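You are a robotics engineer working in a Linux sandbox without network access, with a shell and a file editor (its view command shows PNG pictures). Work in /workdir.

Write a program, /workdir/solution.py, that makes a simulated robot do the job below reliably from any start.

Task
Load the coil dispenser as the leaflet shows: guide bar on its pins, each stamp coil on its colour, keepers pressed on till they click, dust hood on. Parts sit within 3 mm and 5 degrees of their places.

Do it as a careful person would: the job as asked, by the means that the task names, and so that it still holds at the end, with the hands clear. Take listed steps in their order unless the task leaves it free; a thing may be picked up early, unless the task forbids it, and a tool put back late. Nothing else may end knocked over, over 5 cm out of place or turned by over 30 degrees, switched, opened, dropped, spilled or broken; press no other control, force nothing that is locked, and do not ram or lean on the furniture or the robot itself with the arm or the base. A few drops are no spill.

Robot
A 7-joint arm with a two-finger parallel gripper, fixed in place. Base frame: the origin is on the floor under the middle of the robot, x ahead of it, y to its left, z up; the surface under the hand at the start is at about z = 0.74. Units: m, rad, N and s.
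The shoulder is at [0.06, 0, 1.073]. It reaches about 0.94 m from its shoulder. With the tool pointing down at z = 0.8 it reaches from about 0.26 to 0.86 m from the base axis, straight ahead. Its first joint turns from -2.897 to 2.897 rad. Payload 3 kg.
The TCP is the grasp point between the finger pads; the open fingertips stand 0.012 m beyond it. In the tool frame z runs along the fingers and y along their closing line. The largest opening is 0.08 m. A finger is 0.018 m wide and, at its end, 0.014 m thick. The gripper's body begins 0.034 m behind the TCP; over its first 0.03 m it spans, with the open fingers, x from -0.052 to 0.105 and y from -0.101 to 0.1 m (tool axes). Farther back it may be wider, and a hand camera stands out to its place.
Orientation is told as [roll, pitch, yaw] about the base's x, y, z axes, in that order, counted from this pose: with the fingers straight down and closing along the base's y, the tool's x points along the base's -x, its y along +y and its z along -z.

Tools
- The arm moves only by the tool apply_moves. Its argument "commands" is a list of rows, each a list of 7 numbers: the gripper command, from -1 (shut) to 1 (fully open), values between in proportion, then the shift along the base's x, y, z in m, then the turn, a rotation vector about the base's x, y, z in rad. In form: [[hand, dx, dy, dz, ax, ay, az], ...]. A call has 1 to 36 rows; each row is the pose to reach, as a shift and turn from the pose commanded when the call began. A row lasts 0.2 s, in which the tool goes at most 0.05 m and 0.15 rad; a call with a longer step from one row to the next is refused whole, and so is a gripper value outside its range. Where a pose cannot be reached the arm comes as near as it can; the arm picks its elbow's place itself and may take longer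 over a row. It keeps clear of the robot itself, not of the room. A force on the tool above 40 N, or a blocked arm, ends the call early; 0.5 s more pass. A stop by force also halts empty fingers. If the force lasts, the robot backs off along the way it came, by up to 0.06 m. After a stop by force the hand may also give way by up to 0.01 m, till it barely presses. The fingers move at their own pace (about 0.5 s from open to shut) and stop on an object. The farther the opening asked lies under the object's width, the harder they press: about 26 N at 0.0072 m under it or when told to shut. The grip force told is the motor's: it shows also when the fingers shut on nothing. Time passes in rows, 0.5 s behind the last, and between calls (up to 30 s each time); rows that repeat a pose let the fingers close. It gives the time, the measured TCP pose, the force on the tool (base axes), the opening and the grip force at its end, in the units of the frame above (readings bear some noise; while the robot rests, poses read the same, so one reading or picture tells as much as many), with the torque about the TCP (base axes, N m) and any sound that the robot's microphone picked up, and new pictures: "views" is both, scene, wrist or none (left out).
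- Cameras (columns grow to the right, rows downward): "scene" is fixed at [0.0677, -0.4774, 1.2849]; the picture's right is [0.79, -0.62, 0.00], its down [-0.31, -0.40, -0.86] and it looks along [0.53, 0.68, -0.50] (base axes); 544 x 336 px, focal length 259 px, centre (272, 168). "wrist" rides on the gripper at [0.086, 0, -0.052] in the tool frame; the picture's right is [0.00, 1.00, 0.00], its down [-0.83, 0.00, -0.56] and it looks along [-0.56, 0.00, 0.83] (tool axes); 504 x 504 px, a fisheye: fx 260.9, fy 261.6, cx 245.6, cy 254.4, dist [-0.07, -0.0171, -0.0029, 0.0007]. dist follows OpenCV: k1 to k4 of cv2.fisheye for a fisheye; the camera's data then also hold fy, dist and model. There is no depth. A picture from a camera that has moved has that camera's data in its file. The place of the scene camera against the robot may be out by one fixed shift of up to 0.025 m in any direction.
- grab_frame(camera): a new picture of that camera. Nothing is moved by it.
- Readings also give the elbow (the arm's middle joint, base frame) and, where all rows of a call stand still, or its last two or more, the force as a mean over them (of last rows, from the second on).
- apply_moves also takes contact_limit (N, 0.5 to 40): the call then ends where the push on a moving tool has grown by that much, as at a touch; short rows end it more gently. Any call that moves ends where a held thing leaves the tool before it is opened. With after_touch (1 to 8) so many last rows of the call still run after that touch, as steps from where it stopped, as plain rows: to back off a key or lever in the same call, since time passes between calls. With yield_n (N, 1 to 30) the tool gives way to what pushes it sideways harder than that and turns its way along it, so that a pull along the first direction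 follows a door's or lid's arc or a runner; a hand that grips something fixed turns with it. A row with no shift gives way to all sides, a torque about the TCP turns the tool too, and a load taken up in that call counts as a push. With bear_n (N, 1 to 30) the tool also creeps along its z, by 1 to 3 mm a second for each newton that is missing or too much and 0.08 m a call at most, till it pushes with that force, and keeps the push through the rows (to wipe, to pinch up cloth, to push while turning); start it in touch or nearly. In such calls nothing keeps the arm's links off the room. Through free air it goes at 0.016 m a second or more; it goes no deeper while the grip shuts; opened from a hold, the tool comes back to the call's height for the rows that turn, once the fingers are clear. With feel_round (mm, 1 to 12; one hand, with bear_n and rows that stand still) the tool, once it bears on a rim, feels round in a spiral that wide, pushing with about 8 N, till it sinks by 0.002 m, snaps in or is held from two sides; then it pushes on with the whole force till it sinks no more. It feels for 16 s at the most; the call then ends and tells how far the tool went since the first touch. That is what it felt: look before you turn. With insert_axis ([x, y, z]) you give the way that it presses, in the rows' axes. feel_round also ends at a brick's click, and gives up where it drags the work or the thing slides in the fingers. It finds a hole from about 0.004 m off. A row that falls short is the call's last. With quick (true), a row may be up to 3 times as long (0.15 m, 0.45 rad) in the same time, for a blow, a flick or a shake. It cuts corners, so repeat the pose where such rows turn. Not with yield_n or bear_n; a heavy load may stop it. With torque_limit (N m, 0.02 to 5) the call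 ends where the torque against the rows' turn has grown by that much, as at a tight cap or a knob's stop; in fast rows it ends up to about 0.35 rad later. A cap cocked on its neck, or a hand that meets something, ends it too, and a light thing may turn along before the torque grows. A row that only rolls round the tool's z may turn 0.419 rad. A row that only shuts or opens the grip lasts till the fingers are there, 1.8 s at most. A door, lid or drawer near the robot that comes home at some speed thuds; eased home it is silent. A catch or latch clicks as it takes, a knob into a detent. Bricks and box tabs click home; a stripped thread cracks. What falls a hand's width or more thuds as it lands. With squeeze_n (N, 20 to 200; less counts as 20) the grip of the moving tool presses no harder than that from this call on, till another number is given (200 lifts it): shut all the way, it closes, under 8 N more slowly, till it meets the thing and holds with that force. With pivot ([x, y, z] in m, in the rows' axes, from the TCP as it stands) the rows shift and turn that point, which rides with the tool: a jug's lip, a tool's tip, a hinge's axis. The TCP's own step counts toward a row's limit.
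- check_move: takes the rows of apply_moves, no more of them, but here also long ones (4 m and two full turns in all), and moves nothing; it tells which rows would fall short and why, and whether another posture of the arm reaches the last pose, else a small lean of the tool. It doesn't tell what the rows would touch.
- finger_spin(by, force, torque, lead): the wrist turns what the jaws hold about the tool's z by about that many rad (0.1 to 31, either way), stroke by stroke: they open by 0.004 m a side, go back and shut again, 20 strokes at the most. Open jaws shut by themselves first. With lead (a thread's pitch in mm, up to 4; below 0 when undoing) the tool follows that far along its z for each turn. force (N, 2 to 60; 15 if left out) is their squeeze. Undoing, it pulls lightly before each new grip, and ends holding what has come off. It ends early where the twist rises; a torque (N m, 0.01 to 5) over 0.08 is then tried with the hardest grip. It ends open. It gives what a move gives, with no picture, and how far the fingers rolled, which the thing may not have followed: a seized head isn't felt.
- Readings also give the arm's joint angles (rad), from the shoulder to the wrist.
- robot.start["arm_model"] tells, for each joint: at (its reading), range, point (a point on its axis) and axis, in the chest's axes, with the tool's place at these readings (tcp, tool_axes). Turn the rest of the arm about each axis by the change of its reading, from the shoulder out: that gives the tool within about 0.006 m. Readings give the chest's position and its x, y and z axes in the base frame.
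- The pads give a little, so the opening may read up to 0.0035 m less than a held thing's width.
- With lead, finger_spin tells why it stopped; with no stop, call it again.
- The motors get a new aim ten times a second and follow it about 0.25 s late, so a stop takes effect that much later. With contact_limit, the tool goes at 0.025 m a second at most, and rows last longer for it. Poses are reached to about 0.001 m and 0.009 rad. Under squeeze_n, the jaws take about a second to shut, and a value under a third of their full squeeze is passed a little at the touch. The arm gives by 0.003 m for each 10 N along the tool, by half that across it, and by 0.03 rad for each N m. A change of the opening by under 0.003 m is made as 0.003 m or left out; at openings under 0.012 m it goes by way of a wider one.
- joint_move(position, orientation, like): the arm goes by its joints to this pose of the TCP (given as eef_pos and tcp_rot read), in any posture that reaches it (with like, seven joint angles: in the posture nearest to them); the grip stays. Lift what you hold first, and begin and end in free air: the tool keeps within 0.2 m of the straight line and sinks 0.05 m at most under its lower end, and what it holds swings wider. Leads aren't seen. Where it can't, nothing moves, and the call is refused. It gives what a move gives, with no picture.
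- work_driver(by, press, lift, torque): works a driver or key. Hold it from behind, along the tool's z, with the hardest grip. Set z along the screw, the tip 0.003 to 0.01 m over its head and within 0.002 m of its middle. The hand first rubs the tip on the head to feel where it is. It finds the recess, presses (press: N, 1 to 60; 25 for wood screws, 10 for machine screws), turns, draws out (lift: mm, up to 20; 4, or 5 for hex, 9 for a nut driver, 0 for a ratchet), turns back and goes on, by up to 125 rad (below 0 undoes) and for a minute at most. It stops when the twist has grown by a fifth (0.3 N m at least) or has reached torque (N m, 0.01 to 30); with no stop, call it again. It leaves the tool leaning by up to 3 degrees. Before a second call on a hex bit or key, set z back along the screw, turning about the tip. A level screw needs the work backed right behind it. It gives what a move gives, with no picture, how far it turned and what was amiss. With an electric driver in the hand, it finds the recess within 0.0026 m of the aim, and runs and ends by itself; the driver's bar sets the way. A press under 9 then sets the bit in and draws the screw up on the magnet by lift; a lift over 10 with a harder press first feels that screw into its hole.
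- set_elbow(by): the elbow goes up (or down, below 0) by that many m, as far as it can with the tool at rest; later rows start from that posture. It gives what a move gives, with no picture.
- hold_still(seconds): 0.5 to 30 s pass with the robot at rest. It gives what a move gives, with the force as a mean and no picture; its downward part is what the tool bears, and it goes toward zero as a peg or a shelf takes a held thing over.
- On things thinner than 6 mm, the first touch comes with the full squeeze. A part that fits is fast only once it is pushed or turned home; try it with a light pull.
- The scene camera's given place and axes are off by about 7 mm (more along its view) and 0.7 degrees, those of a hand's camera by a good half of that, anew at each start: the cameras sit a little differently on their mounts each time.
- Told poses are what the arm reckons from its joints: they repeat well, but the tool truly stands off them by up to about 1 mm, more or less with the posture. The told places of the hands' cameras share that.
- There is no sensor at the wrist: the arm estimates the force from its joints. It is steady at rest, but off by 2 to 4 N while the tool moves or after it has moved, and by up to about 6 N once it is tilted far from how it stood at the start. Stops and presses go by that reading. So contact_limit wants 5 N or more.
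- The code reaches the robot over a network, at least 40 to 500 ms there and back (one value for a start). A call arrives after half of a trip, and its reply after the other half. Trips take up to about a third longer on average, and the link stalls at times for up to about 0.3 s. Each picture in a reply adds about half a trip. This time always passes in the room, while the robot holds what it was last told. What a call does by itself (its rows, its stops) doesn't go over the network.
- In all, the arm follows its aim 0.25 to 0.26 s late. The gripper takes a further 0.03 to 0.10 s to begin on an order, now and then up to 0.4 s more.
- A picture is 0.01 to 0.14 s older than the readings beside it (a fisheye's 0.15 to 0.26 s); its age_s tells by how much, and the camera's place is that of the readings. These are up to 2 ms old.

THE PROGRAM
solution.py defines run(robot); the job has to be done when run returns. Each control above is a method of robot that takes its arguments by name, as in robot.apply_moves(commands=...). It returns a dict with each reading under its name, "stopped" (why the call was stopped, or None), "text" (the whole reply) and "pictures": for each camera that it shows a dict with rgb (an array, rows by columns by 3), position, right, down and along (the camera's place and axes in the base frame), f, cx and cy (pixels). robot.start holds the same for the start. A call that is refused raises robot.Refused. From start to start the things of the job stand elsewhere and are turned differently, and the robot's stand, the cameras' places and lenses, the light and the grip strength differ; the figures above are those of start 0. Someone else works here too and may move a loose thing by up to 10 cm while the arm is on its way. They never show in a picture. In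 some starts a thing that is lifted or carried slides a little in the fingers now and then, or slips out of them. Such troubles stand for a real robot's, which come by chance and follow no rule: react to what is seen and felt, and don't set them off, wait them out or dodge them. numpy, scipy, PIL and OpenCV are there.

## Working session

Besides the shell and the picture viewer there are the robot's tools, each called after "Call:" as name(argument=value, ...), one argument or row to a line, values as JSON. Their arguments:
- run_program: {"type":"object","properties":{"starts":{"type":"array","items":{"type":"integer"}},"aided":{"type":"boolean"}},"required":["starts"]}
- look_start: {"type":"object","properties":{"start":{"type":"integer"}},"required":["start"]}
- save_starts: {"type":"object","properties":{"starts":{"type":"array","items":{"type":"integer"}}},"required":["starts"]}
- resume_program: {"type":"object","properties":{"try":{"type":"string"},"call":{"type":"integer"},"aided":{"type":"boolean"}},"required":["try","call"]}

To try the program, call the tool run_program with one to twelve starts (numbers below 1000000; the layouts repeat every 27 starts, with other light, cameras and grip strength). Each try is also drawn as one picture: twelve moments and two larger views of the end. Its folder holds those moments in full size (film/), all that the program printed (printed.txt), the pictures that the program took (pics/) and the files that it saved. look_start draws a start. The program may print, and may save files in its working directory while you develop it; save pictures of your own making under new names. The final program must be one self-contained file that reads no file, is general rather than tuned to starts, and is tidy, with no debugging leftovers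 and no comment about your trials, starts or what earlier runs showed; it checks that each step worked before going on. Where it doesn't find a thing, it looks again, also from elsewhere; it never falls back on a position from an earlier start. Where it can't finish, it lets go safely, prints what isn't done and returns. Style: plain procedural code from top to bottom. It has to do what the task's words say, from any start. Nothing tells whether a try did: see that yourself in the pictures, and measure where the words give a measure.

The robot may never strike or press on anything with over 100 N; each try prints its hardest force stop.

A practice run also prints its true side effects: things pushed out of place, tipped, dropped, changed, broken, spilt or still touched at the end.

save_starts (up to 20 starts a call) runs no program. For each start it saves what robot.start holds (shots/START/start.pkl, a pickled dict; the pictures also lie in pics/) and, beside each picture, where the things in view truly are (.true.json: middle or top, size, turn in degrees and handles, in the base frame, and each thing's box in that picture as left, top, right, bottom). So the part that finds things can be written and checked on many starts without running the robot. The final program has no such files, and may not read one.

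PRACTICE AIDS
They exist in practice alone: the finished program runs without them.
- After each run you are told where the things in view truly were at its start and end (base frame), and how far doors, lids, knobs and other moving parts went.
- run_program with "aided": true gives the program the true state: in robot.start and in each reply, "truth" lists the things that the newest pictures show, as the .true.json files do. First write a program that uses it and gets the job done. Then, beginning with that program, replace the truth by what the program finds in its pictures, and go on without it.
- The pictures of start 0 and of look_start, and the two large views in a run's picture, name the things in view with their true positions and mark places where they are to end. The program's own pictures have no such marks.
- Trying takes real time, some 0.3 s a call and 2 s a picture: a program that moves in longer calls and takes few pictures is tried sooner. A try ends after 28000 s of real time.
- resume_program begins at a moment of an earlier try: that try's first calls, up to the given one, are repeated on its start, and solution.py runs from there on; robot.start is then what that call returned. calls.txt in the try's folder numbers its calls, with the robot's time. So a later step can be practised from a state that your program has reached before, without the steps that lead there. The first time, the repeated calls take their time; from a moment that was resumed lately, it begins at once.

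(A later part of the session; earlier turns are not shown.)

```bash
cd /workdir && sed -n 900,1250p solution.py
```

```text
    axes, across = hand_axes(roll, pitch, yaw + skew), np.c_[-np.sin(yaw), np.cos(yaw), 0 * yaw]
    height = part['solids'][0]['middle'][2] if abs(part['R'][2, 2]) < 0.3 else GRIP_HEIGHT[part['kind']]
    places = to_world(part, height * UP) + along[:, None] * np.cross(across, part['R'][:, 2]) - 0.007 * axes[..., 2]
    places -= aside[:, None] * np.c_[-np.sin(yaw + skew), np.cos(yaw + skew), 0 * yaw]
    tips = abs(axes[:, 2]) @ [0.009, 0.014, 0.012] + abs(axes[:, 2, 1]) * opening / 2 + np.where(roll, 0.0005, 0.0025)
    places[:, 2] = np.maximum(places[:, 2], max(lowest(part) + 0.0015 * part['fallen'], TABLE) + tips)
    middle = heading(part['p'] - SHOULDER) + WRIST_MIDDLE
    return np.c_[places, roll, pitch, middle + wrap(yaw + skew - middle)]


def as_held(part, way, height):
    """How the part will lie in a hand that takes it at this height, once the pads have squared it."""
    opening, _, along, yaw, _, pitch, _ = way
    squared, across = dict(part, width=grip_width(part, yaw)), level(yaw + np.pi / 2)
    if not by_faces(part, yaw):
        forward = np.cross(across, part['R'][:, 2])
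        forward /= np.linalg.norm(forward)
        squared['R'] = np.array([forward, across, np.cross(forward, across)]).T
    if part['kind'] == 'hood':
        squared['R'] = squared['R'] @ turn((heading(part['R'][:, 0]) - yaw) * UP)
    plain = grasp_poses(part, [(opening, 0, along, yaw, 0, pitch, 0)])[0]
    return relative(frame(raised(plain, height - plain[2])), squared)


def plan_grasp(part, obstacles, now, failed=()):
    """The best grasp of the part that is unlike the failed ones, or None."""
    costs, ways = zip(*grasp_choices(part, now))
    hands, poses = {opening: hand_points(opening) for opening in {way[0] for way in ways}}, grasp_poses(part, ways)
    skin, beneath = surface(part['solids'], 0.01), [part, new_thing('table', part['p'])]

    def room_of(index):
        way, pose, points = ways[index], poses[index], hands[ways[index][0]]
        gap = -1.0 if any(misfit(pose, other) < 0.008 for other in failed) else room(pose, points, obstacles)
        if gap > 0:
            gap = min(gap, room(pose, body_of(points), beneath), room(raised(pose, LIFT), points, obstacles))
        if gap > 0 and any(way[k] for k in (1, 4, 6)):
            gap = min(gap, room(pose, to_world(as_held(part, way, pose[2]), skin), obstacles) + 0.008)
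        return gap + 0.0015 * part['fallen']

    index, gap = best_choice(list(zip(costs, range(len(ways)))), room_of, room_at_most(poses, obstacles))
    if index is None:
        return None
    return {'pose': poses[index], 'opening': ways[index][0], 'gap': gap, 'final': will_mount(part, ways[index]),
            'held': as_held(part, ways[index], poses[index, 2])}


def pressing_stands(part, obstacles, now):
    """The handiest poses, with their openings and costs, in which the shut fingers or one finger
    of the open hand touch the middle of the part's top."""
    hands, table, stands = {opening: hand_points(opening) for opening in (0, 0.08)}, new_thing('table', part['p']), []
    top = to_world(part, part['solids'][0]['middle'])
    top[2] += top[2] - lowest(part)
    leans = product((0, 0.25, -0.25, 0.5, -0.5), (0, 0.25, -0.25, 0.5, 0.7, 0.85))
    for (roll, pitch), yaw, side in product(leans, np.radians(np.arange(0, 360, 15)), (0, 1, -1)):
        axes, opening = hand_axes(roll, pitch, heading(part['R'][:, 0]) + yaw), 0.08 * abs(side)
        tip = [0, 0.047 * side, 0.012] - np.sign(axes[2].round(3)) * [0.009, 0.007 if side else 0.014, 0]
        pose, points = pose_of(top - axes @ tip, axes), hands[opening]
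        gap = min(room(pose, points, obstacles), AMPLE_ROOM) if side * roll <= 0 else -1.0
        if gap > LEAST_ROOM:
            gap = min(gap, room(pose, body_of(points), [table]), room(raised(pose, LIFT), points, obstacles))
        if gap > LEAST_ROOM:
            cost = 0.006 * np.hypot(roll, pitch) + 0.002 * abs(side) + 0.0003 * abs(pose[5] - now[5])
            stands.append((cost + AMPLE_ROOM - gap, (pose, opening, points)))
    return sorted(stands, key=lambda stand: stand[0])[:20]


def plan_drag(part, obstacles, clutter, now, azimuth):
    """A stroke in which the hand, pressing on the part, slides it to where it can be taken; None
    if there is none."""
    skin, stands, drags = to_world(part, surface(part['solids'], 0.008)), pressing_stands(part, obstacles, now), []
    snug = [min(distance(thing, skin).min() - 0.001, 0.006) for thing in obstacles]
    for way in heading(part['R'][:, 0]) + np.radians(np.arange(0, 360, 45 if part['kind'] == 'bar' else 20)):
        for step in range(1, 19) if stands else ():
            shift = 0.01 * step * level(way)
            there = dict(part, p=part['p'] + shift)
            if (any(distance(thing, skin + shift).min() < least for thing, least in zip(obstacles, snug))
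                    or distance(there, clutter).min(initial=1.0) < 0.005 or there['p'] @ level(azimuth) < NEAR_EDGE):
                break
            if step in (2, 5, 9, 13, 18):
                drags.append((0.0003 * step, {'shift': shift, 'left': there}))

    def room_of(drag):
        stroke = [np.r_[share * drag['shift'], 0, 0, 0] for share in np.linspace(0, 1, 6)]
        stand, gap = best_choice(stands, lambda one: min(room(one[0] + step, one[2], obstacles) for step in stroke))
        grasp = stand and plan_grasp(drag['left'], obstacles, now)
        if grasp is None:
            return -1.0
        drag.update(pose=stand[0], opening=stand[1], gap=grasp['gap'])
        return min(gap + 0.006, 1.5 * grasp['gap'])

    return best_choice(drags, room_of)[0]


def seat_of(name):
    """The place of the named part in the base's frame."""
    kind = kind_of(name)
    x, y = {'bar': (0, -24), 'hood': (0, 0)}.get(kind) or (SPINDLE_X[name.split()[0]], 8)
    return dict(new_thing(kind, UP), p=np.array([x / 1000, y / 1000, SEAT_HEIGHT[kind]]))


def plan_seat(name, held, base, obstacles, now):
    """The pose that seats the held part; the fingers close across the base, one way or the other."""
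    seat = attached(base, seat_of(name))
    poses = [pose_for(held, dict(seat, R=seat['R'] @ turn(yaw * UP))) for yaw in (0, np.pi)]
    points = hand_points(opening_for(held['width']))
    return best_choice([(0.001 * abs(pose[5] - now[5]), pose) for pose in poses],
                       lambda pose: min(room(pose, points, obstacles), room(raised(pose, 0.06), points, obstacles)))[0]


def tipping_stroke(pose):
    """Poses in which a fingertip presses on the bar's top edge and draws it over, for a bar
    that was put down on its narrow side from this pose."""
    across, axes = level(pose[5] + np.pi / 2), hand_axes(-0.3, 0, pose[5])
    edge = np.r_[pose[:2], TABLE + 0.012] + 0.002 * across - axes @ [0, TIPPING_OPENING / 2, 0.012]
    return [raised(pose, 0.015)] + [pose_of(edge + forward * across + up * UP, axes) for forward, up in
                                    ((0, 0.006), (0, -0.001), (0.004, -0.002), (0.008, -0.003), (0.014, -0.004))]


def plan_set_down(held, obstacles, clutter, now, azimuth):
    """A pose that stands the held part on bare table, as upright as may be, where the hand has
    room to take it anew; None if there is none."""
    kind, (pitch, tilt) = held['kind'], righting_pitch(held['R'][:, 2])
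    opening, skin = opening_for(GRIP_WIDTH[kind]), surface(held['solids'], 0.01)
    points, loaded = hand_points(opening), hand_points(opening, held)
    spots, reaches = [], np.arange(0.44, 0.81, 0.03)
    for reach, aside, yaw in product(reaches, np.arange(-0.6, 0.61, 0.05), np.arange(-1.6, 3.3, 0.4)):
        hand = {'p': reach * level(azimuth + aside), 'R': hand_axes(0, pitch, azimuth + aside + yaw)}
        pose = pose_of(hand['p'] + (TABLE - (loaded @ hand['R'][2]).min()) * UP, hand['R'])
        if reach * np.cos(aside) > NEAR_EDGE:
            spots.append((0.02 * np.linalg.norm((pose - now)[:2]) + 0.001 * abs(pose[5] - now[5]), pose))

    def room_of(pose):
        part = attached(frame(pose), held)
        if reach_to_spare(pose) < 0.015 or distance(part, clutter).min(initial=1.0) < 0.025:
            return -1.0
        gap = min(distance(thing, to_world(part, skin)).min() - (0.05 if thing['kind'] in FIXED else 0.02)
                  for thing in obstacles)
        anew = grasp_poses(standing(part), [(opening, 0, BAR_GRIP * (kind == 'bar'), pose[5], 0, next_pitch, 0)
                                            for next_pitch in ([0, PITCH_RANGE[0]] if tilt > 0.7 else [0])])
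        for stand in [pose, *anew, *(tipping_stroke(pose)[1::4] if held['edgewise'] else [])]:
            if gap > LEAST_ROOM:
                hand = dict(frame(stand), solids=hand_solids(opening))
                free = min(room(stand, points, obstacles), room(raised(stand, LIFT), points, obstacles))
                gap = min(gap, free - 0.006, distance(hand, clutter + 0.02 * UP).min(initial=1.0))
        return gap if gap > LEAST_ROOM and plan_path(now, raised(pose, CARRY), loaded, obstacles, azimuth) else -1.0

    return best_choice(spots, room_of)[0]


def plan_path(start, goal, points, obstacles, azimuth):
    """Poses to pass on the way to the goal: straight there, or higher, or drawn back for the turn."""
    def drawn_back(pose, share):
        return pose + share * (np.r_[0.52 * level(azimuth)[:2], pose[2], 0, 0, pose[5]] - pose)

    def room_of(path):
        gap = AMPLE_ROOM
        for pose in (pose for a, b in zip([start] + path, path) for pose in between(a, b, 0.02, 0.15)):
            if gap > LEAST_ROOM and misfit(pose, start) > 0.003:
                gap = min(gap, room(pose, points, obstacles))
        return AMPLE_ROOM if gap > enough else gap

    enough, paths = max(min(room(goal, points, obstacles) - 0.002, 0.01), LEAST_ROOM), [(0.0, [goal])]
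    for lift, first, last in product((0, 0.03, 0.1), (0, 0.25, 0.5, 1), (0, 0.25, 0.5, 1)):
        via = [raised(drawn_back(start, first), lift), raised(drawn_back(goal, last), lift)]
        paths.append((0.001 + 0.03 * lift + 0.002 * (first + last), [*via, goal]))
    return best_choice(paths, room_of)[0]


def lookout(azimuth, reach, height, yaw, pitch=-0.2):
    """A pose to look at the table from."""
    return pose_of(reach * level(azimuth) + height * UP, hand_axes(0, pitch, azimuth + yaw))


# ---------------------------------------------------------------- moving
# job holds what is known: the last reading and pose, the things by name, the solids mounted on the
# base, the part in the hand, and for the part in work its failed grasps and the places of misses.
# A step that goes wrong raises RuntimeError.

def note(job, reading):
    axes = Rotation.from_euler('xyz', reading['tcp_rot']).as_matrix() @ FINGERS_DOWN
    job.update(reading=reading, pose=pose_of(np.array(reading['eef_pos']), axes))
    job['clicked'] = job['clicked'] or 'snap' in str(reading.get('heard'))


def send(job, poses, **options):
    """Run the poses as one call. Gives whether it ran to its end. Rows count from the pose last
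    aimed at, which is taken from the readings anew when a call ends somewhere else."""
    aim, jaws = frame(job['aim']), job['opening'] / 0.04 - 1
    rows = [[jaws, *(pose[:3] - aim['p']), *Rotation.from_matrix(frame(pose)['R'] @ aim['R'].T).as_rotvec()]
            for pose in poses]
    note(job, job['robot'].apply_moves(commands=np.array(rows).tolist(), **options))
    arrived = not job['reading']['stopped'] and misfit(job['pose'], poses[-1]) < 0.002
    job['aim'] = poses[-1] + 0.2 * (job['pose'] - poses[-1]) if arrived else job['pose']
    if job['held'] and job['reading']['width'] < job['held']['width'] / 2:
        job['held'] = None
        raise RuntimeError('it slipped out of the fingers')
    return not job['reading']['stopped']


def go(job, goal, step=0.04, **options):
    """Move straight to the goal. Gives whether nothing stopped the hand."""
    poses = between(job['aim'], goal, step, 0.13)
    for _ in range(len(poses) // 20 + 1):
        if not send(job, poses[:20], **options):
            return False
        if len(poses) <= 20:
            break
        poses = between(job['aim'], goal, step, 0.13)
    return True


def travel(job, goal):
    points = hand_points(max(job['opening'], job['reading']['width']), job['held'])
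    path = plan_path(job['pose'], goal, points, things_but(job), job['azimuth'])
    if path is None:
        raise RuntimeError('there is no free way for the hand')
    for pose in path:
        if misfit(job['aim'], pose) > 0.0003 and not go(job, pose):
            raise RuntimeError('the hand was stopped on its way')


def untwist_arm(job):
    """Bring the elbow back over the arm if it has wandered, a little to the side away from the wall."""
    if abs(job['reading']['joint angles'][2] - 0.2) > 0.35:
        travel(job, lookout(job['azimuth'], 0.52, 0.97, 0, 0))
        job['aim'] = job['pose']
        note(job, job['robot'].joint_move(position=job['reading']['eef_pos'], orientation=job['reading']['tcp_rot'],
                                          like=[job['azimuth'] - 0.2, 0, 0.2, 2.35, 0, 0.8, 0]))


def rise(job):
    """Go straight up till the hand and its load are above the parts."""
    bottom = to_world(frame(job['pose']), hand_points(job['reading']['width'], job['held']))[:, 2].min()
    lift = TABLE + (CARRY if job['held'] else LIFT) - bottom
    if lift > 0.003 and not go(job, raised(job['aim'], lift), step=0.025):
        raise RuntimeError('the hand was stopped on its way up')


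def lower(job, goal, force=8):
    """Go down gently, a little past the goal unless something is touched first, and ease off.
    Gives how far above the goal the hand is then."""
    if go(job, raised(goal, -0.0015), step=0.005, contact_limit=force):
        go(job, job['pose'])
    return job['pose'][2] - goal[2]


def bear_down(job, force, **options):
    """Push down with this force, then ease off."""
    send(job, [job['aim']] * 8, bear_n=force, **options)
    job['aim'] = raised(job['pose'], -0.0003 * abs(job['reading']['contact_force'][2]))
    go(job, job['pose'])


def set_fingers(job, opening):
    job['opening'] = opening
    send(job, [job['aim']])


def let_go(job):
    """Open just enough and lift the hand away. Gives the part as it was left."""
    part, job['held'] = in_hand(job)[0], None
    set_fingers(job, opening_for(part['width']))
    rise(job)
    return part


def look(job):
    send(job, [job['aim']], views='wrist')
    return make_view(job['reading'], job['mount'])


def things_but(job, name=None):
    return [thing for other, thing in job['things'].items() if other != name]


def in_hand(job):
    return [attached(frame(job['pose']), job['held'])] if job['held'] else []


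# ---------------------------------------------------------------- getting to know the table

PARTS = ['bar', 'red coil', 'blue coil', 'green coil', 'red keeper', 'blue keeper', 'green keeper', 'hood']
# Where to look from: (back from the base, height, yaw) and (aside, reach, height, yaw, pitch).
AROUND_BASE = [(0.08, 0.9, 0), (0, 0.88, -1.3), (0.05, 0.85, -1.3), (0, 0.85, 0), (0, 0.85, 1.3), (0.07, 0.88, 1.3)]
SURVEY = [(0, 0.6, 0.96, -0.9, -0.15), (0, 0.6, 0.96, 0, -0.15), (0, 0.6, 0.96, 0.9, -0.15),
          (0, 0.48, 1.0, 0.7, -0.3), (0, 0.48, 1.0, -0.7, -0.3)]
# Where to search for a missing thing: (aside, reach).
SEARCH = [(0, 0.72), (0.3, 0.68), (0, 0.52), (-0.3, 0.68), (0.45, 0.5), (-0.45, 0.5), (0, 0.4)]


def find_base(job):
    """Find the base in the first pictures, or else by turning the hand where it stands."""
    start = job['pose']
    views = [make_view(job['reading'], job['mount'], name) for name in ('wrist', 'scene')]
    for yaw in (0, 0.7, 1.4, -0.7, -1.4, None):
        for view in views:
            base = find('base', [view], [], (0.45, 0), 0.7)
            if base and base['match'] > 0.68:
                job['things']['base'], job['azimuth'] = base, heading(base['p'])
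                return
        if yaw is None:
            raise RuntimeError('the base is not to be seen')
        go(job, np.r_[lookout(heading(start), 0.36, start[2], 0)[:3], job['pose'][3:]])
        go(job, lookout(heading(start), 0.36, start[2], yaw, -0.3))
        views = [look(job)]


def calibrate(job):
    """Look at the base from several sides to learn how the camera sits on the hand."""
    go(job, np.r_[lookout(job['azimuth'], 0.42, job['pose'][2], 0)[:3], job['pose'][3:]])
    go(job, lookout(job['azimuth'], 0.48, 1.0, 0))
    untwist_arm(job)
    base, views = job['things']['base'], []
    for back, height, yaw in 4 * AROUND_BASE:
        if not go(job, lookout(heading(base['p']), min(np.hypot(*base['p'][:2]), 0.76) - back, height, yaw, 0)):
            raise RuntimeError('the hand was stopped on its way')
        views = views[-5:] + [look(job)]
        before, base = base, max(guess_base(views[-1], base['p'], 0.2), key=lambda guess: guess['score'], default=base)
        if np.linalg.norm(base['p'] - before['p']) > 0.025:
            views = views[-1:]
        if len(views) == 6:
            for _ in range(2):
                base = fit(base, views, mount=job['mount'])
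            if base['match'] > 0.68:
                job['things']['base'], job['azimuth'] = base, heading(base['p'])
                return views
    raise RuntimeError('the base does not look as the leaflet shows it')


def look_from(job, stands):
    """Views from those of the stands that the hand can get to."""
    views = []
    for aside, *stand in stands:
        pose = lookout(job['azimuth'] + aside, *stand)
        if room(pose, hand_points(0.08, job['held']), things_but(job)) > AMPLE_ROOM:
            travel(job, pose)
            views.append(look(job))
    return views


def search(job, name, views, middle, half):
    """Note the named thing's place if the views show it. Gives whether they do."""
    found = find(name, views, things_but(job, name) + in_hand(job), middle, half, job['mounted'])
    if found:
        job['things'][name] = standing(found)
    return bool(found)


def survey(job):
    """Find the leaflet, the wall, the parts and the bare table."""
    above = calibrate(job)
```

```bash
cd /workdir && sed -n 1250,1545p solution.py
```

```text
    above = calibrate(job)
    views, things, middle = look_from(job, SURVEY), job['things'], 0.62 * level(job['azimuth'])
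    leaflet = find_leaflet(views, job['azimuth'])
    if leaflet is None:
        views += look_from(job, [(0, 0.55, 1.05, yaw, -0.4) for yaw in (-0.5, 0, 0.5)])
        leaflet = find_leaflet(views[-3:], job['azimuth'])
    if leaflet is None:
        raise RuntimeError('the leaflet is not to be seen')
    things['leaflet'] = leaflet
    wall = find_wall(views, heading(leaflet['R'][:, 0]))
    if wall:
        things['wall'] = wall
    for name in sorted(PARTS, key=lambda name: ['coil', 'hood', 'keeper', 'bar'].index(kind_of(name))):
        if not search(job, name, views, middle, 0.5):
            search(job, name, above, things['base']['p'], 0.3)
    for name in PARTS:
        if name not in things:
            locate(job, name)
    clutter = find_clutter(views, middle)
    job['clutter'] = clutter[np.min([distance(thing, clutter) for thing in things.values()], axis=0) > 0.02]


def locate(job, name):
    """Look for a thing from one place after another, beginning where the hand is. An unsure find
    where two attempts have already failed counts only if there is no other."""
    here, doubtful = (heading(job['pose']) - job['azimuth'], np.clip(np.hypot(*job['pose'][:2]), 0.42, 0.74)), None
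    for aside, reach in [here, *SEARCH]:
        views = look_from(job, [(aside, reach, 0.9, yaw) for yaw in (-1.5, -0.4, 0.7, 1.8)])
        middle, found = reach * level(job['azimuth'] + aside), None
        job['searches'] += 1
        if len(views) > 1 and name != 'base':
            track(job, 'base', views[-2])
        if views and not (job['handled'] and kind_of(name) in ('coil', 'keeper')):
            found = find(name, views, things_but(job, name) + in_hand(job), middle, 0.35, job['mounted'])
            found = found and standing(found)
        if len(views) > 1 and name != 'base' and not found:
            found = find_fallen(name, views, things_but(job, name), middle)
        if found and (is_sure(found) or sum(distance(found, place)[0] < 0.02 for place in job['misses']) < 2):
            break
        found = doubtful = doubtful or found
    if found is None:
        raise RuntimeError(f'the {name} is not to be seen')
    job['things'][name] = found


def track(job, name, view):
    """Bring a thing's place up to date. Gives whether the view shows it."""
    thing = job['things'][name]
    seen = fit(thing, [view], things_but(job, name) + in_hand(job))
    if is_sound(seen):
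        job['things'][name] = standing(seen)
    return is_sound(seen) or search(job, name, [view], thing['p'], 0.18)


# ---------------------------------------------------------------- handling the parts

# How far a part can slide down in the fingers, and how far it may sit off along and about its own axes.
MOST_SLIDE = {'bar': 0.005, 'coil': 0.014, 'keeper': 0.006, 'hood': 0.009}
IN_HAND = {'bar': np.array([0.003, 0.0004, 0.002, 0.02, 0.03, 0.008]),
           'coil': np.array([0.002, 0.0004, 0.002, 0.005, 0.04, 0.001]),
           'keeper': np.array([0.002, 0.0004, 0.001, 0.005, 0.015, 0.001]),
           'hood': np.array([0.002, 0.002, 0.002, 0.03, 0.03, 0.03])}
ON_SEAT = np.array([0.002, 0.002, 0.001, 0.005, 0.005, 0.02])


def plan_approach(job, name):
    """A grasp of the part, or a drag if that leads to a much better grasp; None if there is neither."""
    part, others = job['things'][name], things_but(job, name)
    grasp = plan_grasp(part, others, job['pose'], job['failed'])
    if lowest(part) > TABLE + 0.003 or grasp and grasp['gap'] > FAIR_ROOM:
        return grasp
    stroke = plan_drag(part, others, job['clutter'], job['pose'], job['azimuth'])
    return stroke if stroke and (grasp is None or stroke['gap'] > grasp['gap'] + 0.003) else grasp


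def hover(job, name):
    """Bring the open hand over the part, and see that it and its neighbours still lie as thought.
    Gives the grasp."""
    things, steady = job['things'], False
    for _ in range(6):
        if name not in things:
            locate(job, name)
        grasp = plan_approach(job, name)
        if grasp is None:
            job['failed'] = []
            job['misses'].append(things.pop(name)['p'])
            raise RuntimeError('the hand has no room to take it')
        fallen = things[name]['fallen'] and things.pop(name)
        job['opening'] = grasp['opening']
        travel(job, raised(grasp['pose'], LIFT))
        if steady or fallen:
            return grasp
        view, before = look(job), dict(things)
        if not track(job, name, view):
            del things[name]
            continue
        for other, thing in before.items():
            near = distance(thing, grasp['pose'][:3])[0] < 0.16 and in_sight(view, thing['p'][None])[0]
            if near and other != name and thing['kind'] not in FIXED:
                track(job, other, view)
        steady = all(np.linalg.norm(things[other]['p'] - thing['p']) < 0.008 for other, thing in before.items())
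    raise RuntimeError('it is not where it seemed to be')


def drag(job, name, stroke):
    """Press a fingertip on the part and slide it into the open."""
    if abs(lower(job, raised(stroke['pose'], -0.003), 6) - 0.003) > 0.004:
        raise RuntimeError('the fingers did not come to rest on it')
    go(job, raised(job['aim'], -0.002))
    go(job, job['aim'] + np.r_[stroke['shift'], 0, 0, 0], step=0.005, contact_limit=15)
    if not stroke['left']['fallen']:
        job['things'][name] = stroke['left']


def grip(job, grasp):
    """Go down round the part and shut the fingers on it."""
    go(job, grasp['pose'], step=0.005, contact_limit=9)
    if job['pose'][2] - grasp['pose'][2] > 0.003:
        trouble = 'the hand met something on its way down'
    else:
        set_fingers(job, 0)
        if abs(job['reading']['width'] + 0.001 - grasp['held']['width']) < 0.003:
            return
        trouble = 'the fingers did not close on it properly'
        set_fingers(job, grasp['opening'])
    job['failed'].append(grasp['pose'])
    job['misses'].append(grasp['pose'][:3])
    raise RuntimeError(trouble)


def pick_up(job, name):
    """Take the part and lift it. Gives whether the grasp will do for mounting it."""
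    grasp = hover(job, name)
    if 'shift' in grasp:
        drag(job, name, grasp)
        return False
    grip(job, grasp)
    edgewise = name == 'bar' and job['reading']['width'] < 0.0101
    job['held'] = job['taken'] = dict(grasp['held'], edgewise=edgewise)
    job['handled'] = True
    job['things'].pop(name, None)
    rise(job)
    return grasp['final'] and not edgewise


def track_held(job, view):
    """Bring the held part's place in the hand up to date. One view tells its distance poorly, so
    fits are doubted the farther they lie from where it was taken, above all sideways."""
    taken = attached(frame(job['pose']), job['taken'])
    kind, waist = taken['kind'], GRIP_HEIGHT[taken['kind']] * UP

    def worth(part):
        shift = 1000 * (to_world(part, waist) - to_world(taken, waist))
        return part['match'] - 0.02 * shift[:2] @ shift[:2] - 0.008 * abs(shift[2])

    seeds = [dict(taken, p=taken['p'] - slide * UP) for slide in np.linspace(0, MOST_SLIDE[kind], 4)]
    seen = max(filter(is_sound, [fit(seed, [view], spread=IN_HAND[kind]) for seed in seeds]), key=worth, default=None)
    job['held'] = relative(frame(job['pose']), seen or seeds[2])
    if seen is None:
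        raise RuntimeError('it has shifted in the fingers')


def set_down(job, name):
    """Put the held part on a free spot of the table, as upright as may be."""
    pose = plan_set_down(job['held'], things_but(job), job['clutter'], job['pose'], job['azimuth'])
    if pose is None:
        raise RuntimeError('there is no free spot to set it down')
    travel(job, raised(pose, CARRY))
    lower(job, raised(pose, -0.008 * job['held']['fallen']))
    if job['held']['edgewise']:
        job['held'] = None
        set_fingers(job, TIPPING_OPENING)
        stroke = [job['aim'], *tipping_stroke(job['pose'])]
        send(job, [pose for a, b in zip(stroke, stroke[1:]) for pose in between(a, b, 0.003, 0.1)])
        rise(job)
    elif job['held']['fallen']:
        let_go(job)
    else:
        job['things'][name] = standing(let_go(job))


def line_up(job, name):
    """Bring the held part over its seat, by eye. Gives the pose that seats it."""
    seat = None
    for _ in range(6):
        before, seat = seat, plan_seat(name, job['held'], job['things']['base'], things_but(job, 'base'), job['pose'])
        if seat is None:
            raise RuntimeError('the hand has no room at the base')
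        travel(job, raised(seat, CARRY - SEAT_HEIGHT[kind_of(name)]))
        if before is not None and misfit(seat, before) < 0.002:
            return seat
        view = look(job)
        track_held(job, view)
        if not track(job, 'base', view):
            locate(job, 'base')
    raise RuntimeError('it could not be lined up with its seat')


def press_home(job):
    """Press the held keeper on, harder by steps, till it clicks; then take the load off it."""
    for force in (16, 23, 30):
        if not job['clicked']:
            bear_down(job, force)
    if not job['clicked']:
        raise RuntimeError('it did not click')
    go(job, raised(job['pose'], 0.0015))


def mount(job, name):
    """Put the held part on its seat, let go and see that it sits there."""
    for _ in range(3):
        seat = line_up(job, name)
        job['clicked'] = False
        if lower(job, seat) > 0.004:
            bear_down(job, 10, feel_round=4)
        if job['pose'][2] - seat[2] < 0.004:
            break
        rise(job)
    else:
        raise RuntimeError('it does not go down onto its seat')
    if kind_of(name) == 'keeper':
        press_home(job)
    let_go(job)
    if not job['clicked'] and not is_seated(job, name):
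        raise RuntimeError('it does not sit in its place')
    place = seat_of(name)
    job['mounted'].append(dict(place['solids'][0], middle=place['solids'][0]['middle'] + place['p'], edges='t'))
    job['things']['base']['solids'] = SHAPES['base'] + job['mounted']


def is_seated(job, name):
    """Look whether the part sits in its place: from where the hand is, and if need be from elsewhere."""
    for yaw in (None, 0.8, -0.8):
        middle = job['things']['base']['p']
        stand = (heading(middle) - job['azimuth'], np.hypot(*middle[:2]) - 0.03, 0.89, yaw, 0)
        views = [look(job)] if yaw is None else look_from(job, [stand])
        if views and track(job, 'base', views[0]):
            place = attached(job['things']['base'], seat_of(name))
            seen = fit(place, views, [job['things']['base']], ON_SEAT)
            if seen['match'] > 0.4 and np.linalg.norm(seen['p'] - place['p']) < 0.003:
                return True
    return False


def load(job, name):
    """Fetch the part and mount it, beginning anew after a setback."""
    job.update(failed=[], misses=[], searches=0, handled=False)
    for _ in range(14):
        if job['searches'] > 20:
            break
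        try:
            rise(job)
            if job['held']:
                set_down(job, name)
            untwist_arm(job)
            if pick_up(job, name):
                mount(job, name)
                return
        except (RuntimeError, job['robot'].Refused) as setback:
            print(f'{name}: {setback}')
            job['held'] = job['held'] and dict(job['held'], fallen=True)
    raise RuntimeError(f'the {name} could not be mounted')


def withdraw(job, name):
    """Put down what the hand still holds, on a free spot or else where it is, and take the hand away."""
    for last_resort in (False, True):
        try:
            if job['held'] and last_resort:
                lower(job, raised(job['aim'], TABLE - lowest(in_hand(job)[0])))
                let_go(job)
            rise(job)
            if job['held']:
                set_down(job, name)
            travel(job, lookout(job['azimuth'], 0.5, 1.0, 0))
            return
        except (RuntimeError, job['robot'].Refused) as trouble:
            print(f'On withdrawing: {trouble}')


def run(robot):
    job = {'robot': robot, 'opening': 0.08, 'mount': np.zeros(6), 'things': {}, 'mounted': [], 'held': None,
           'clicked': False, 'handled': False, 'failed': [], 'misses': [], 'searches': 0}
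    note(job, robot.start)
    job['aim'], job['azimuth'] = job['pose'], heading(job['pose'])
    undone = list(PARTS)
    try:
        find_base(job)
        survey(job)
        while undone:
            load(job, undone[0])
            undone.pop(0)
    except (RuntimeError, robot.Refused) as trouble:
        print(f'Stopped: {trouble}.')
    print('Not mounted: ' + ', '.join(undone) if undone else 'The dispenser is loaded.')
    withdraw(job, undone[0] if undone else None)
```

Call:
run_program(
  starts=[212,213,214,215,216,217,218,219,220,221,222,223],
  aided=false,
)

```text
start 212: the program ran to its end; ended at 271 s after 158 calls; force stops 0; side effects: none; picture: runs/034_start212/film.png
truly, at the start (base frame, m): coil dispenser base middle [0.542, -0.037, 0.766], turned -7.0 degrees; guide bar middle [0.669, -0.222, 0.745], turned 178.0 degrees; dust hood middle [0.677, -0.363, 0.774], turned 179.0 degrees; red stamp coil middle [0.617, -0.155, 0.752], turned -169.0 degrees; blue stamp coil middle [0.651, 0.152, 0.752], turned -173.0 degrees; green stamp coil middle [0.702, 0.07, 0.752], turned 119.0 degrees; coil keeper middle [0.754, 0.234, 0.746], turned 165.0 degrees; coil keeper middle [0.687, -0.079, 0.746], turned -85.0 degrees; coil keeper middle [0.592, 0.079, 0.746], turned -20.0 degrees; star type middle [0.605, -0.43, 0.752], turned -86.0 degrees; letter l type middle [0.665, -0.43, 0.752], turned 88.0 degrees
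truly, at the end (base frame, m): coil dispenser base middle [0.542, -0.037, 0.766], turned -7.0 degrees; guide bar middle [0.538, -0.06, 0.763], turned 173.0 degrees; dust hood middle [0.542, -0.037, 0.786], turned 173.0 degrees; red stamp coil middle [0.486, -0.021, 0.771], turned -155.0 degrees; blue stamp coil middle [0.543, -0.029, 0.771], turned -173.0 degrees; green stamp coil middle [0.601, -0.036, 0.771], turned 120.0 degrees; coil keeper middle [0.485, -0.021, 0.789], turned 158.0 degrees; coil keeper middle [0.6, -0.036, 0.789], turned -92.0 degrees; coil keeper middle [0.543, -0.029, 0.789], turned 26.0 degrees
red coil: the fingers did not close on it properly
The dispenser is loaded.

start 213: the program ran to its end; ended at 331 s after 168 calls; force stops 0; side effects: none; picture: runs/034_start213/film.png
truly, at the start (base frame, m): coil dispenser base middle [0.559, -0.091, 0.766], turned -176.0 degrees; guide bar middle [0.719, -0.029, 0.745], turned -97.0 degrees; dust hood middle [0.588, -0.242, 0.774], turned 20.0 degrees; red stamp coil middle [0.528, 0.209, 0.752], turned 166.0 degrees; blue stamp coil middle [0.576, 0.092, 0.752], turned -39.0 degrees; green stamp coil middle [0.77, 0.111, 0.752], turned 28.0 degrees; coil keeper middle [0.849, 0.214, 0.746], turned -110.0 degrees; coil keeper middle [0.682, 0.097, 0.746], turned -107.0 degrees; coil keeper middle [0.782, -0.165, 0.746], turned -63.0 degrees; star type middle [0.605, -0.38, 0.752], turned -86.0 degrees
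truly, at the end (base frame, m): coil dispenser base middle [0.559, -0.091, 0.766], turned -176.0 degrees; guide bar middle [0.557, -0.067, 0.763], turned 5.0 degrees; dust hood middle [0.56, -0.091, 0.786], turned 4.0 degrees; red stamp coil middle [0.617, -0.095, 0.771], turned 163.0 degrees; blue stamp coil middle [0.56, -0.098, 0.771], turned 34.0 degrees; green stamp coil middle [0.503, -0.104, 0.771], turned 41.0 degrees; coil keeper middle [0.502, -0.103, 0.789], turned -83.0 degrees; coil keeper middle [0.56, -0.099, 0.789], turned -110.0 degrees; coil keeper middle [0.618, -0.094, 0.789], turned -41.0 degrees; star type middle [0.605, -0.38, 0.752], turned -86.0 degrees; letter l type middle [0.665, -0.38, 0.752], turned 88.0 degrees
truly, parts that move: slop pail handle turns from 93 (shut) to -93 (open) degrees: 93 at the start, 93 to 93 on the way, 93 at the end
blue coil: it slipped out of the fingers
The dispenser is loaded.

start 214: the program ran to its end; ended at 326 s after 171 calls; force stops 0; side effects: none; picture: runs/034_start214/film.png
truly, at the start (base frame, m): coil dispenser base middle [0.515, -0.051, 0.766], turned 72.0 degrees; guide bar middle [0.777, 0.061, 0.745], turned -80.0 degrees; dust hood middle [0.703, -0.25, 0.774], turned 12.0 degrees; red stamp coil middle [0.605, 0.17, 0.752], turned -135.0 degrees; blue stamp coil middle [0.706, 0.185, 0.752], turned 55.0 degrees; green stamp coil middle [0.576, 0.319, 0.752], turned -180.0 degrees; coil keeper middle [0.648, -0.148, 0.746], turned 31.0 degrees; coil keeper middle [0.725, 0.323, 0.746], turned 115.0 degrees; coil keeper middle [0.574, 0.09, 0.746], turned -142.0 degrees
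truly, at the end (base frame, m): coil dispenser base middle [0.515, -0.051, 0.766], turned 72.0 degrees; guide bar middle [0.538, -0.058, 0.763], turned -108.0 degrees; dust hood middle [0.515, -0.052, 0.786], turned 72.0 degrees; red stamp coil middle [0.49, -0.105, 0.771], turned -152.0 degrees; blue stamp coil middle [0.507, -0.049, 0.771], turned 53.0 degrees; green stamp coil middle [0.525, 0.006, 0.771], turned -130.0 degrees; coil keeper middle [0.507, -0.049, 0.789], turned -23.0 degrees; coil keeper middle [0.489, -0.104, 0.789], turned -8.0 degrees; coil keeper middle [0.525, 0.006, 0.789], turned -85.0 degrees; star type middle [0.605, -0.38, 0.752], turned -86.0 degrees; letter l type middle [0.665, -0.38, 0.752], turned 88.0 degrees
red coil: the fingers did not close on it properly
The dispenser is loaded.

start 215: the program ran to its end; ended at 273 s after 138 calls; force stops 0; side effects: none; picture: runs/034_start215/film.png
truly, at the start (base frame, m): coil dispenser base middle [0.359, -0.381, 0.766], turned 60.0 degrees; guide bar middle [0.421, -0.563, 0.745], turned -39.0 degrees; dust hood middle [0.267, -0.584, 0.774], turned -67.0 degrees; red stamp coil middle [0.471, -0.533, 0.752], turned 51.0 degrees; blue stamp coil middle [0.529, -0.491, 0.752], turned -118.0 degrees; green stamp coil middle [0.619, -0.372, 0.752], turned -100.0 degrees; coil keeper middle [0.52, -0.375, 0.746], turned 56.0 degrees; coil keeper middle [0.506, -0.216, 0.746], turned 116.0 degrees; coil keeper middle [0.687, -0.408, 0.746], turned -160.0 degrees
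truly, at the end (base frame, m): coil dispenser base middle [0.359, -0.381, 0.766], turned 60.0 degrees; guide bar middle [0.38, -0.393, 0.763], turned -120.0 degrees; dust hood middle [0.359, -0.382, 0.786], turned -120.0 degrees; red stamp coil middle [0.323, -0.428, 0.771], turned 126.0 degrees; blue stamp coil middle [0.352, -0.377, 0.771], turned -118.0 degrees; green stamp coil middle [0.381, -0.328, 0.771], turned -101.0 degrees; coil keeper middle [0.352, -0.377, 0.789], turned 55.0 degrees; coil keeper middle [0.381, -0.327, 0.789], turned 116.0 degrees; coil keeper middle [0.323, -0.427, 0.789], turned -161.0 degrees
The dispenser is loaded.

start 216: the program ran to its end; ended at 330 s after 176 calls; force stops 0; side effects: none; picture: runs/034_start216/film.png
truly, at the start (base frame, m): coil dispenser base middle [0.581, -0.037, 0.766], turned -98.0 degrees; guide bar middle [0.491, 0.135, 0.745], turned -14.0 degrees; dust hood middle [0.528, -0.229, 0.774], turned 161.0 degrees; red stamp coil middle [0.73, 0.271, 0.752], turned 146.0 degrees; blue stamp coil middle [0.681, -0.061, 0.752], turned 15.0 degrees; green stamp coil middle [0.777, 0.032, 0.752], turned -135.0 degrees; coil keeper middle [0.6, 0.27, 0.746], turned -58.0 degrees; coil keeper middle [0.712, 0.1, 0.746], turned 112.0 degrees; coil keeper middle [0.838, 0.238, 0.746], turned 116.0 degrees
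truly, at the end (base frame, m): coil dispenser base middle [0.581, -0.037, 0.766], turned -98.0 degrees; guide bar middle [0.558, -0.033, 0.763], turned -98.0 degrees; dust hood middle [0.582, -0.037, 0.786], turned 82.0 degrees; red stamp coil middle [0.598, 0.02, 0.771], turned 124.0 degrees; blue stamp coil middle [0.59, -0.038, 0.771], turned -38.0 degrees; green stamp coil middle [0.581, -0.095, 0.771], turned 157.0 degrees; coil keeper middle [0.598, 0.019, 0.789], turned 33.0 degrees; coil keeper middle [0.581, -0.095, 0.789], turned 110.0 degrees; coil keeper middle [0.589, -0.038, 0.789], turned -145.0 degrees; star type middle [0.605, -0.38, 0.752], turned -86.0 degrees
The dispenser is loaded.

start 217: the program ran to its end; ended at 318 s after 163 calls; force stops 0; side effects: none; picture: runs/034_start217/film.png
truly, at the start (base frame, m): coil dispenser base middle [0.464, 0.348, 0.766], turned -133.0 degrees; guide bar middle [0.679, 0.4, 0.745], turned 179.0 degrees; dust hood middle [0.693, 0.233, 0.774], turned 39.0 degrees; red stamp coil middle [0.403, 0.726, 0.752], turned 97.0 degrees; blue stamp coil middle [0.378, 0.401, 0.752], turned -144.0 degrees; green stamp coil middle [0.417, 0.546, 0.752], turned -56.0 degrees; coil keeper middle [0.619, 0.482, 0.746], turned -136.0 degrees; coil keeper middle [0.441, 0.64, 0.746], turned 12.0 degrees; coil keeper middle [0.502, 0.651, 0.746], turned -44.0 degrees; star type middle [0.803, 0.124, 0.752], turned -41.0 degrees
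truly, at the end (base frame, m): coil dispenser base middle [0.464, 0.348, 0.766], turned -133.0 degrees; guide bar middle [0.447, 0.365, 0.763], turned -133.0 degrees; dust hood middle [0.465, 0.348, 0.786], turned 47.0 degrees; red stamp coil middle [0.509, 0.386, 0.771], turned 84.0 degrees; blue stamp coil middle [0.47, 0.342, 0.771], turned -126.0 degrees; green stamp coil middle [0.431, 0.301, 0.771], turned -54.0 degrees; coil keeper middle [0.51, 0.385, 0.789], turned -134.0 degrees; coil keeper middle [0.47, 0.343, 0.789], turned 14.0 degrees; coil keeper middle [0.431, 0.3, 0.789], turned -41.0 degrees
bar: the fingers did not close on it properly
The dispenser is loaded.

start 218: the program ran to its end; ended at 286 s after 158 calls; force stops 0; side effects: none; picture: runs/034_start218/film.png
truly, at the start (base frame, m): coil dispenser base middle [0.558, 0.448, 0.766], turned -44.0 degrees; guide bar middle [0.46, 0.354, 0.745], turned -12.0 degrees; dust hood middle [0.687, 0.235, 0.774], turned -131.0 degrees; red stamp coil middle [0.349, 0.54, 0.752], turned 97.0 degrees; blue stamp coil middle [0.419, 0.607, 0.752], turned 119.0 degrees; green stamp coil middle [0.347, 0.667, 0.752], turned -28.0 degrees; coil keeper middle [0.414, 0.507, 0.746], turned -13.0 degrees; coil keeper middle [0.568, 0.55, 0.746], turned 16.0 degrees; coil keeper middle [0.371, 0.452, 0.746], turned 60.0 degrees; star type middle [0.767, 0.159, 0.752], turned -41.0 degrees; letter l type middle [0.81, 0.202, 0.752], turned 133.0 degrees
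truly, at the end (base frame, m): coil dispenser base middle [0.558, 0.448, 0.766], turned -44.0 degrees; guide bar middle [0.542, 0.431, 0.763], turned -44.0 degrees; dust hood middle [0.559, 0.448, 0.786], turned -44.0 degrees; red stamp coil middle [0.522, 0.495, 0.771], turned 99.0 degrees; blue stamp coil middle [0.564, 0.454, 0.771], turned 121.0 degrees; green stamp coil middle [0.606, 0.415, 0.771], turned -41.0 degrees; coil keeper middle [0.564, 0.454, 0.789], turned -12.0 degrees; coil keeper middle [0.522, 0.494, 0.789], turned -58.0 degrees; coil keeper middle [0.606, 0.414, 0.789], turned 61.0 degrees
bar: the fingers did not close on it properly
The dispenser is loaded.

start 219: the program ran to its end; ended at 431 s after 194 calls; force stops 0; side effects: none; picture: runs/034_start219/film.png
truly, at the start (base frame, m): coil dispenser base middle [0.69, -0.058, 0.766], turned -74.0 degrees; guide bar middle [0.792, -0.079, 0.745], turned 84.0 degrees; dust hood middle [0.713, -0.301, 0.774], turned -91.0 degrees; red stamp coil middle [0.578, -0.13, 0.752], turned -94.0 degrees; blue stamp coil middle [0.651, 0.256, 0.752], turned -11.0 degrees; green stamp coil middle [0.693, 0.18, 0.752], turned 102.0 degrees; coil keeper middle [0.591, -0.04, 0.746], turned 41.0 degrees; coil keeper middle [0.719, 0.262, 0.746], turned -46.0 degrees
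truly, at the end (base frame, m): coil dispenser base middle [0.69, -0.058, 0.766], turned -74.0 degrees; guide bar middle [0.668, -0.065, 0.763], turned 105.0 degrees; dust hood middle [0.691, -0.059, 0.786], turned -74.0 degrees; red stamp coil middle [0.682, 0.0, 0.771], turned -92.0 degrees; blue stamp coil middle [0.699, -0.057, 0.771], turned -93.0 degrees; green stamp coil middle [0.714, -0.113, 0.771], turned 102.0 degrees; coil keeper middle [0.714, -0.112, 0.789], turned 101.0 degrees; coil keeper middle [0.683, 0.0, 0.789], turned -128.0 degrees; coil keeper middle [0.698, -0.056, 0.789], turned -89.0 degrees
The dispenser is loaded.

start 220: the program ran to its end; ended at 294 s after 165 calls; force stops 0; side effects: none; picture: runs/034_start220/film.png
truly, at the start (base frame, m): coil dispenser base middle [0.502, 0.317, 0.766], turned -167.0 degrees; guide bar middle [0.629, 0.461, 0.745], turned -42.0 degrees; dust hood middle [0.722, 0.248, 0.774], turned 15.0 degrees; red stamp coil middle [0.504, 0.558, 0.752], turned 149.0 degrees; blue stamp coil middle [0.46, 0.779, 0.752], turned 175.0 degrees; green stamp coil middle [0.367, 0.469, 0.752], turned -121.0 degrees; coil keeper middle [0.677, 0.506, 0.746], turned 37.0 degrees
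truly, at the end (base frame, m): coil dispenser base middle [0.501, 0.317, 0.766], turned -167.0 degrees; guide bar middle [0.496, 0.341, 0.763], turned 13.0 degrees; dust hood middle [0.502, 0.317, 0.786], turned 13.0 degrees; red stamp coil middle [0.56, 0.322, 0.771], turned 146.0 degrees; blue stamp coil middle [0.504, 0.309, 0.771], turned 127.0 degrees; green stamp coil middle [0.447, 0.296, 0.771], turned -138.0 degrees; coil keeper middle [0.503, 0.309, 0.789], turned 31.0 degrees; coil keeper middle [0.56, 0.322, 0.789], turned -122.0 degrees; coil keeper middle [0.447, 0.296, 0.789], turned 19.0 degrees
The dispenser is loaded.

start 221: the program ran to its end; ended at 283 s after 161 calls; force stops 0; side effects: none; picture: runs/034_start221/film.png
truly, at the start (base frame, m): coil dispenser base middle [0.587, -0.003, 0.766], turned 34.0 degrees; guide bar middle [0.751, 0.046, 0.745], turned 85.0 degrees; dust hood middle [0.62, -0.235, 0.774], turned 7.0 degrees; red stamp coil middle [0.712, 0.17, 0.752], turned -103.0 degrees; blue stamp coil middle [0.519, 0.304, 0.752], turned 105.0 degrees; green stamp coil middle [0.514, 0.144, 0.752], turned -57.0 degrees; coil keeper middle [0.632, 0.153, 0.746], turned 79.0 degrees; coil keeper middle [0.748, 0.333, 0.746], turned -113.0 degrees; coil keeper middle [0.841, 0.328, 0.746], turned 77.0 degrees; star type middle [0.605, -0.33, 0.752], turned -86.0 degrees; letter l type middle [0.665, -0.33, 0.752], turned 88.0 degrees; letter r type middle [0.605, -0.395, 0.752], turned 88.0 degrees; figure nine type middle [0.725, -0.33, 0.752], turned -85.0 degrees; figure seven type middle [0.665, -0.395, 0.752], turned 90.0 degrees
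truly, at the end (base frame, m): coil dispenser base middle [0.587, -0.003, 0.766], turned 34.0 degrees; guide bar middle [0.601, -0.024, 0.763], turned 34.0 degrees; dust hood middle [0.588, -0.004, 0.786], turned 34.0 degrees; red stamp coil middle [0.535, -0.029, 0.771], turned -101.0 degrees; blue stamp coil middle [0.583, 0.003, 0.771], turned 116.0 degrees; green stamp coil middle [0.631, 0.035, 0.771], turned -61.0 degrees; coil keeper middle [0.631, 0.036, 0.789], turned 75.0 degrees; coil keeper middle [0.583, 0.004, 0.789], turned -118.0 degrees; coil keeper middle [0.535, -0.029, 0.789], turned 80.0 degrees; star type middle [0.605, -0.33, 0.752], turned -86.0 degrees; letter l type middle [0.665, -0.33, 0.752], turned 88.0 degrees
blue coil: the fingers did not close on it properly
The dispenser is loaded.

start 222: the program ran to its end; ended at 343 s after 171 calls; force stops 0; side effects: none; picture: runs/034_start222/film.png
truly, at the start (base frame, m): coil dispenser base middle [0.684, 0.009, 0.766], turned -100.0 degrees; guide bar middle [0.788, 0.01, 0.745], turned -86.0 degrees; dust hood middle [0.663, -0.196, 0.774], turned 149.0 degrees; red stamp coil middle [0.694, 0.368, 0.752], turned 23.0 degrees; blue stamp coil middle [0.862, 0.327, 0.752], turned -149.0 degrees; green stamp coil middle [0.569, 0.259, 0.752], turned 106.0 degrees; coil keeper middle [0.7, 0.171, 0.746], turned 79.0 degrees; coil keeper middle [0.531, 0.164, 0.746], turned 71.0 degrees; coil keeper middle [0.725, 0.255, 0.746], turned 40.0 degrees; star type middle [0.605, -0.33, 0.752], turned -86.0 degrees
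truly, at the end (base frame, m): coil dispenser base middle [0.635, 0.046, 0.766], turned -101.0 degrees; guide bar middle [0.611, 0.051, 0.763], turned -101.0 degrees; dust hood middle [0.635, 0.046, 0.786], turned 79.0 degrees; red stamp coil middle [0.654, 0.102, 0.771], turned 66.0 degrees; blue stamp coil middle [0.642, 0.045, 0.771], turned 118.0 degrees; green stamp coil middle [0.632, -0.012, 0.771], turned 103.0 degrees; coil keeper middle [0.653, 0.102, 0.789], turned 76.0 degrees; coil keeper middle [0.632, -0.012, 0.789], turned 68.0 degrees; coil keeper middle [0.642, 0.045, 0.789], turned 36.0 degrees
The dispenser is loaded.

start 223: the program ran to its end; ended at 402 s after 196 calls; force stops 0; side effects: none; picture: runs/034_start223/film.png
truly, at the start (base frame, m): coil dispenser base middle [0.654, -0.095, 0.766], turned -94.0 degrees; guide bar middle [0.753, -0.061, 0.745], turned -107.0 degrees; dust hood middle [0.613, -0.285, 0.774], turned -165.0 degrees; red stamp coil middle [0.759, 0.092, 0.752], turned 155.0 degrees; blue stamp coil middle [0.501, 0.105, 0.752], turned -49.0 degrees; green stamp coil middle [0.478, -0.068, 0.752], turned 109.0 degrees; coil keeper middle [0.916, 0.219, 0.746], turned -100.0 degrees; coil keeper middle [0.565, -0.135, 0.746], turned -143.0 degrees; coil keeper middle [0.697, 0.179, 0.746], turned 43.0 degrees; star type middle [0.605, -0.43, 0.752], turned -86.0 degrees; letter r type middle [0.605, -0.495, 0.752], turned 88.0 degrees; letter l type middle [0.665, -0.43, 0.752], turned 88.0 degrees; letter t type middle [0.605, -0.56, 0.752], turned -87.0 degrees; figure nine type middle [0.725, -0.43, 0.752], turned -85.0 degrees
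truly, at the end (base frame, m): coil dispenser base middle [0.654, -0.095, 0.766], turned -94.0 degrees; guide bar middle [0.63, -0.094, 0.763], turned -94.0 degrees; dust hood middle [0.654, -0.096, 0.786], turned -94.0 degrees; red stamp coil middle [0.666, -0.038, 0.771], turned -149.0 degrees; blue stamp coil middle [0.661, -0.096, 0.771], turned -47.0 degrees; green stamp coil middle [0.658, -0.153, 0.771], turned 104.0 degrees; coil keeper middle [0.666, -0.038, 0.789], turned 166.0 degrees; coil keeper middle [0.657, -0.154, 0.789], turned -87.0 degrees; coil keeper middle [0.662, -0.096, 0.789], turned 45.0 degrees; dispenser leaflet middle [0.907, -0.078, 0.873], turned -89.0 degrees
truly, parts that move: desk lamp switch slides from 0 (shut) to 2 (open) mm: -0 at the start, -0 to -0 on the way, -0 at the end
bar: it slipped out of the fingers
The dispenser is loaded.
```

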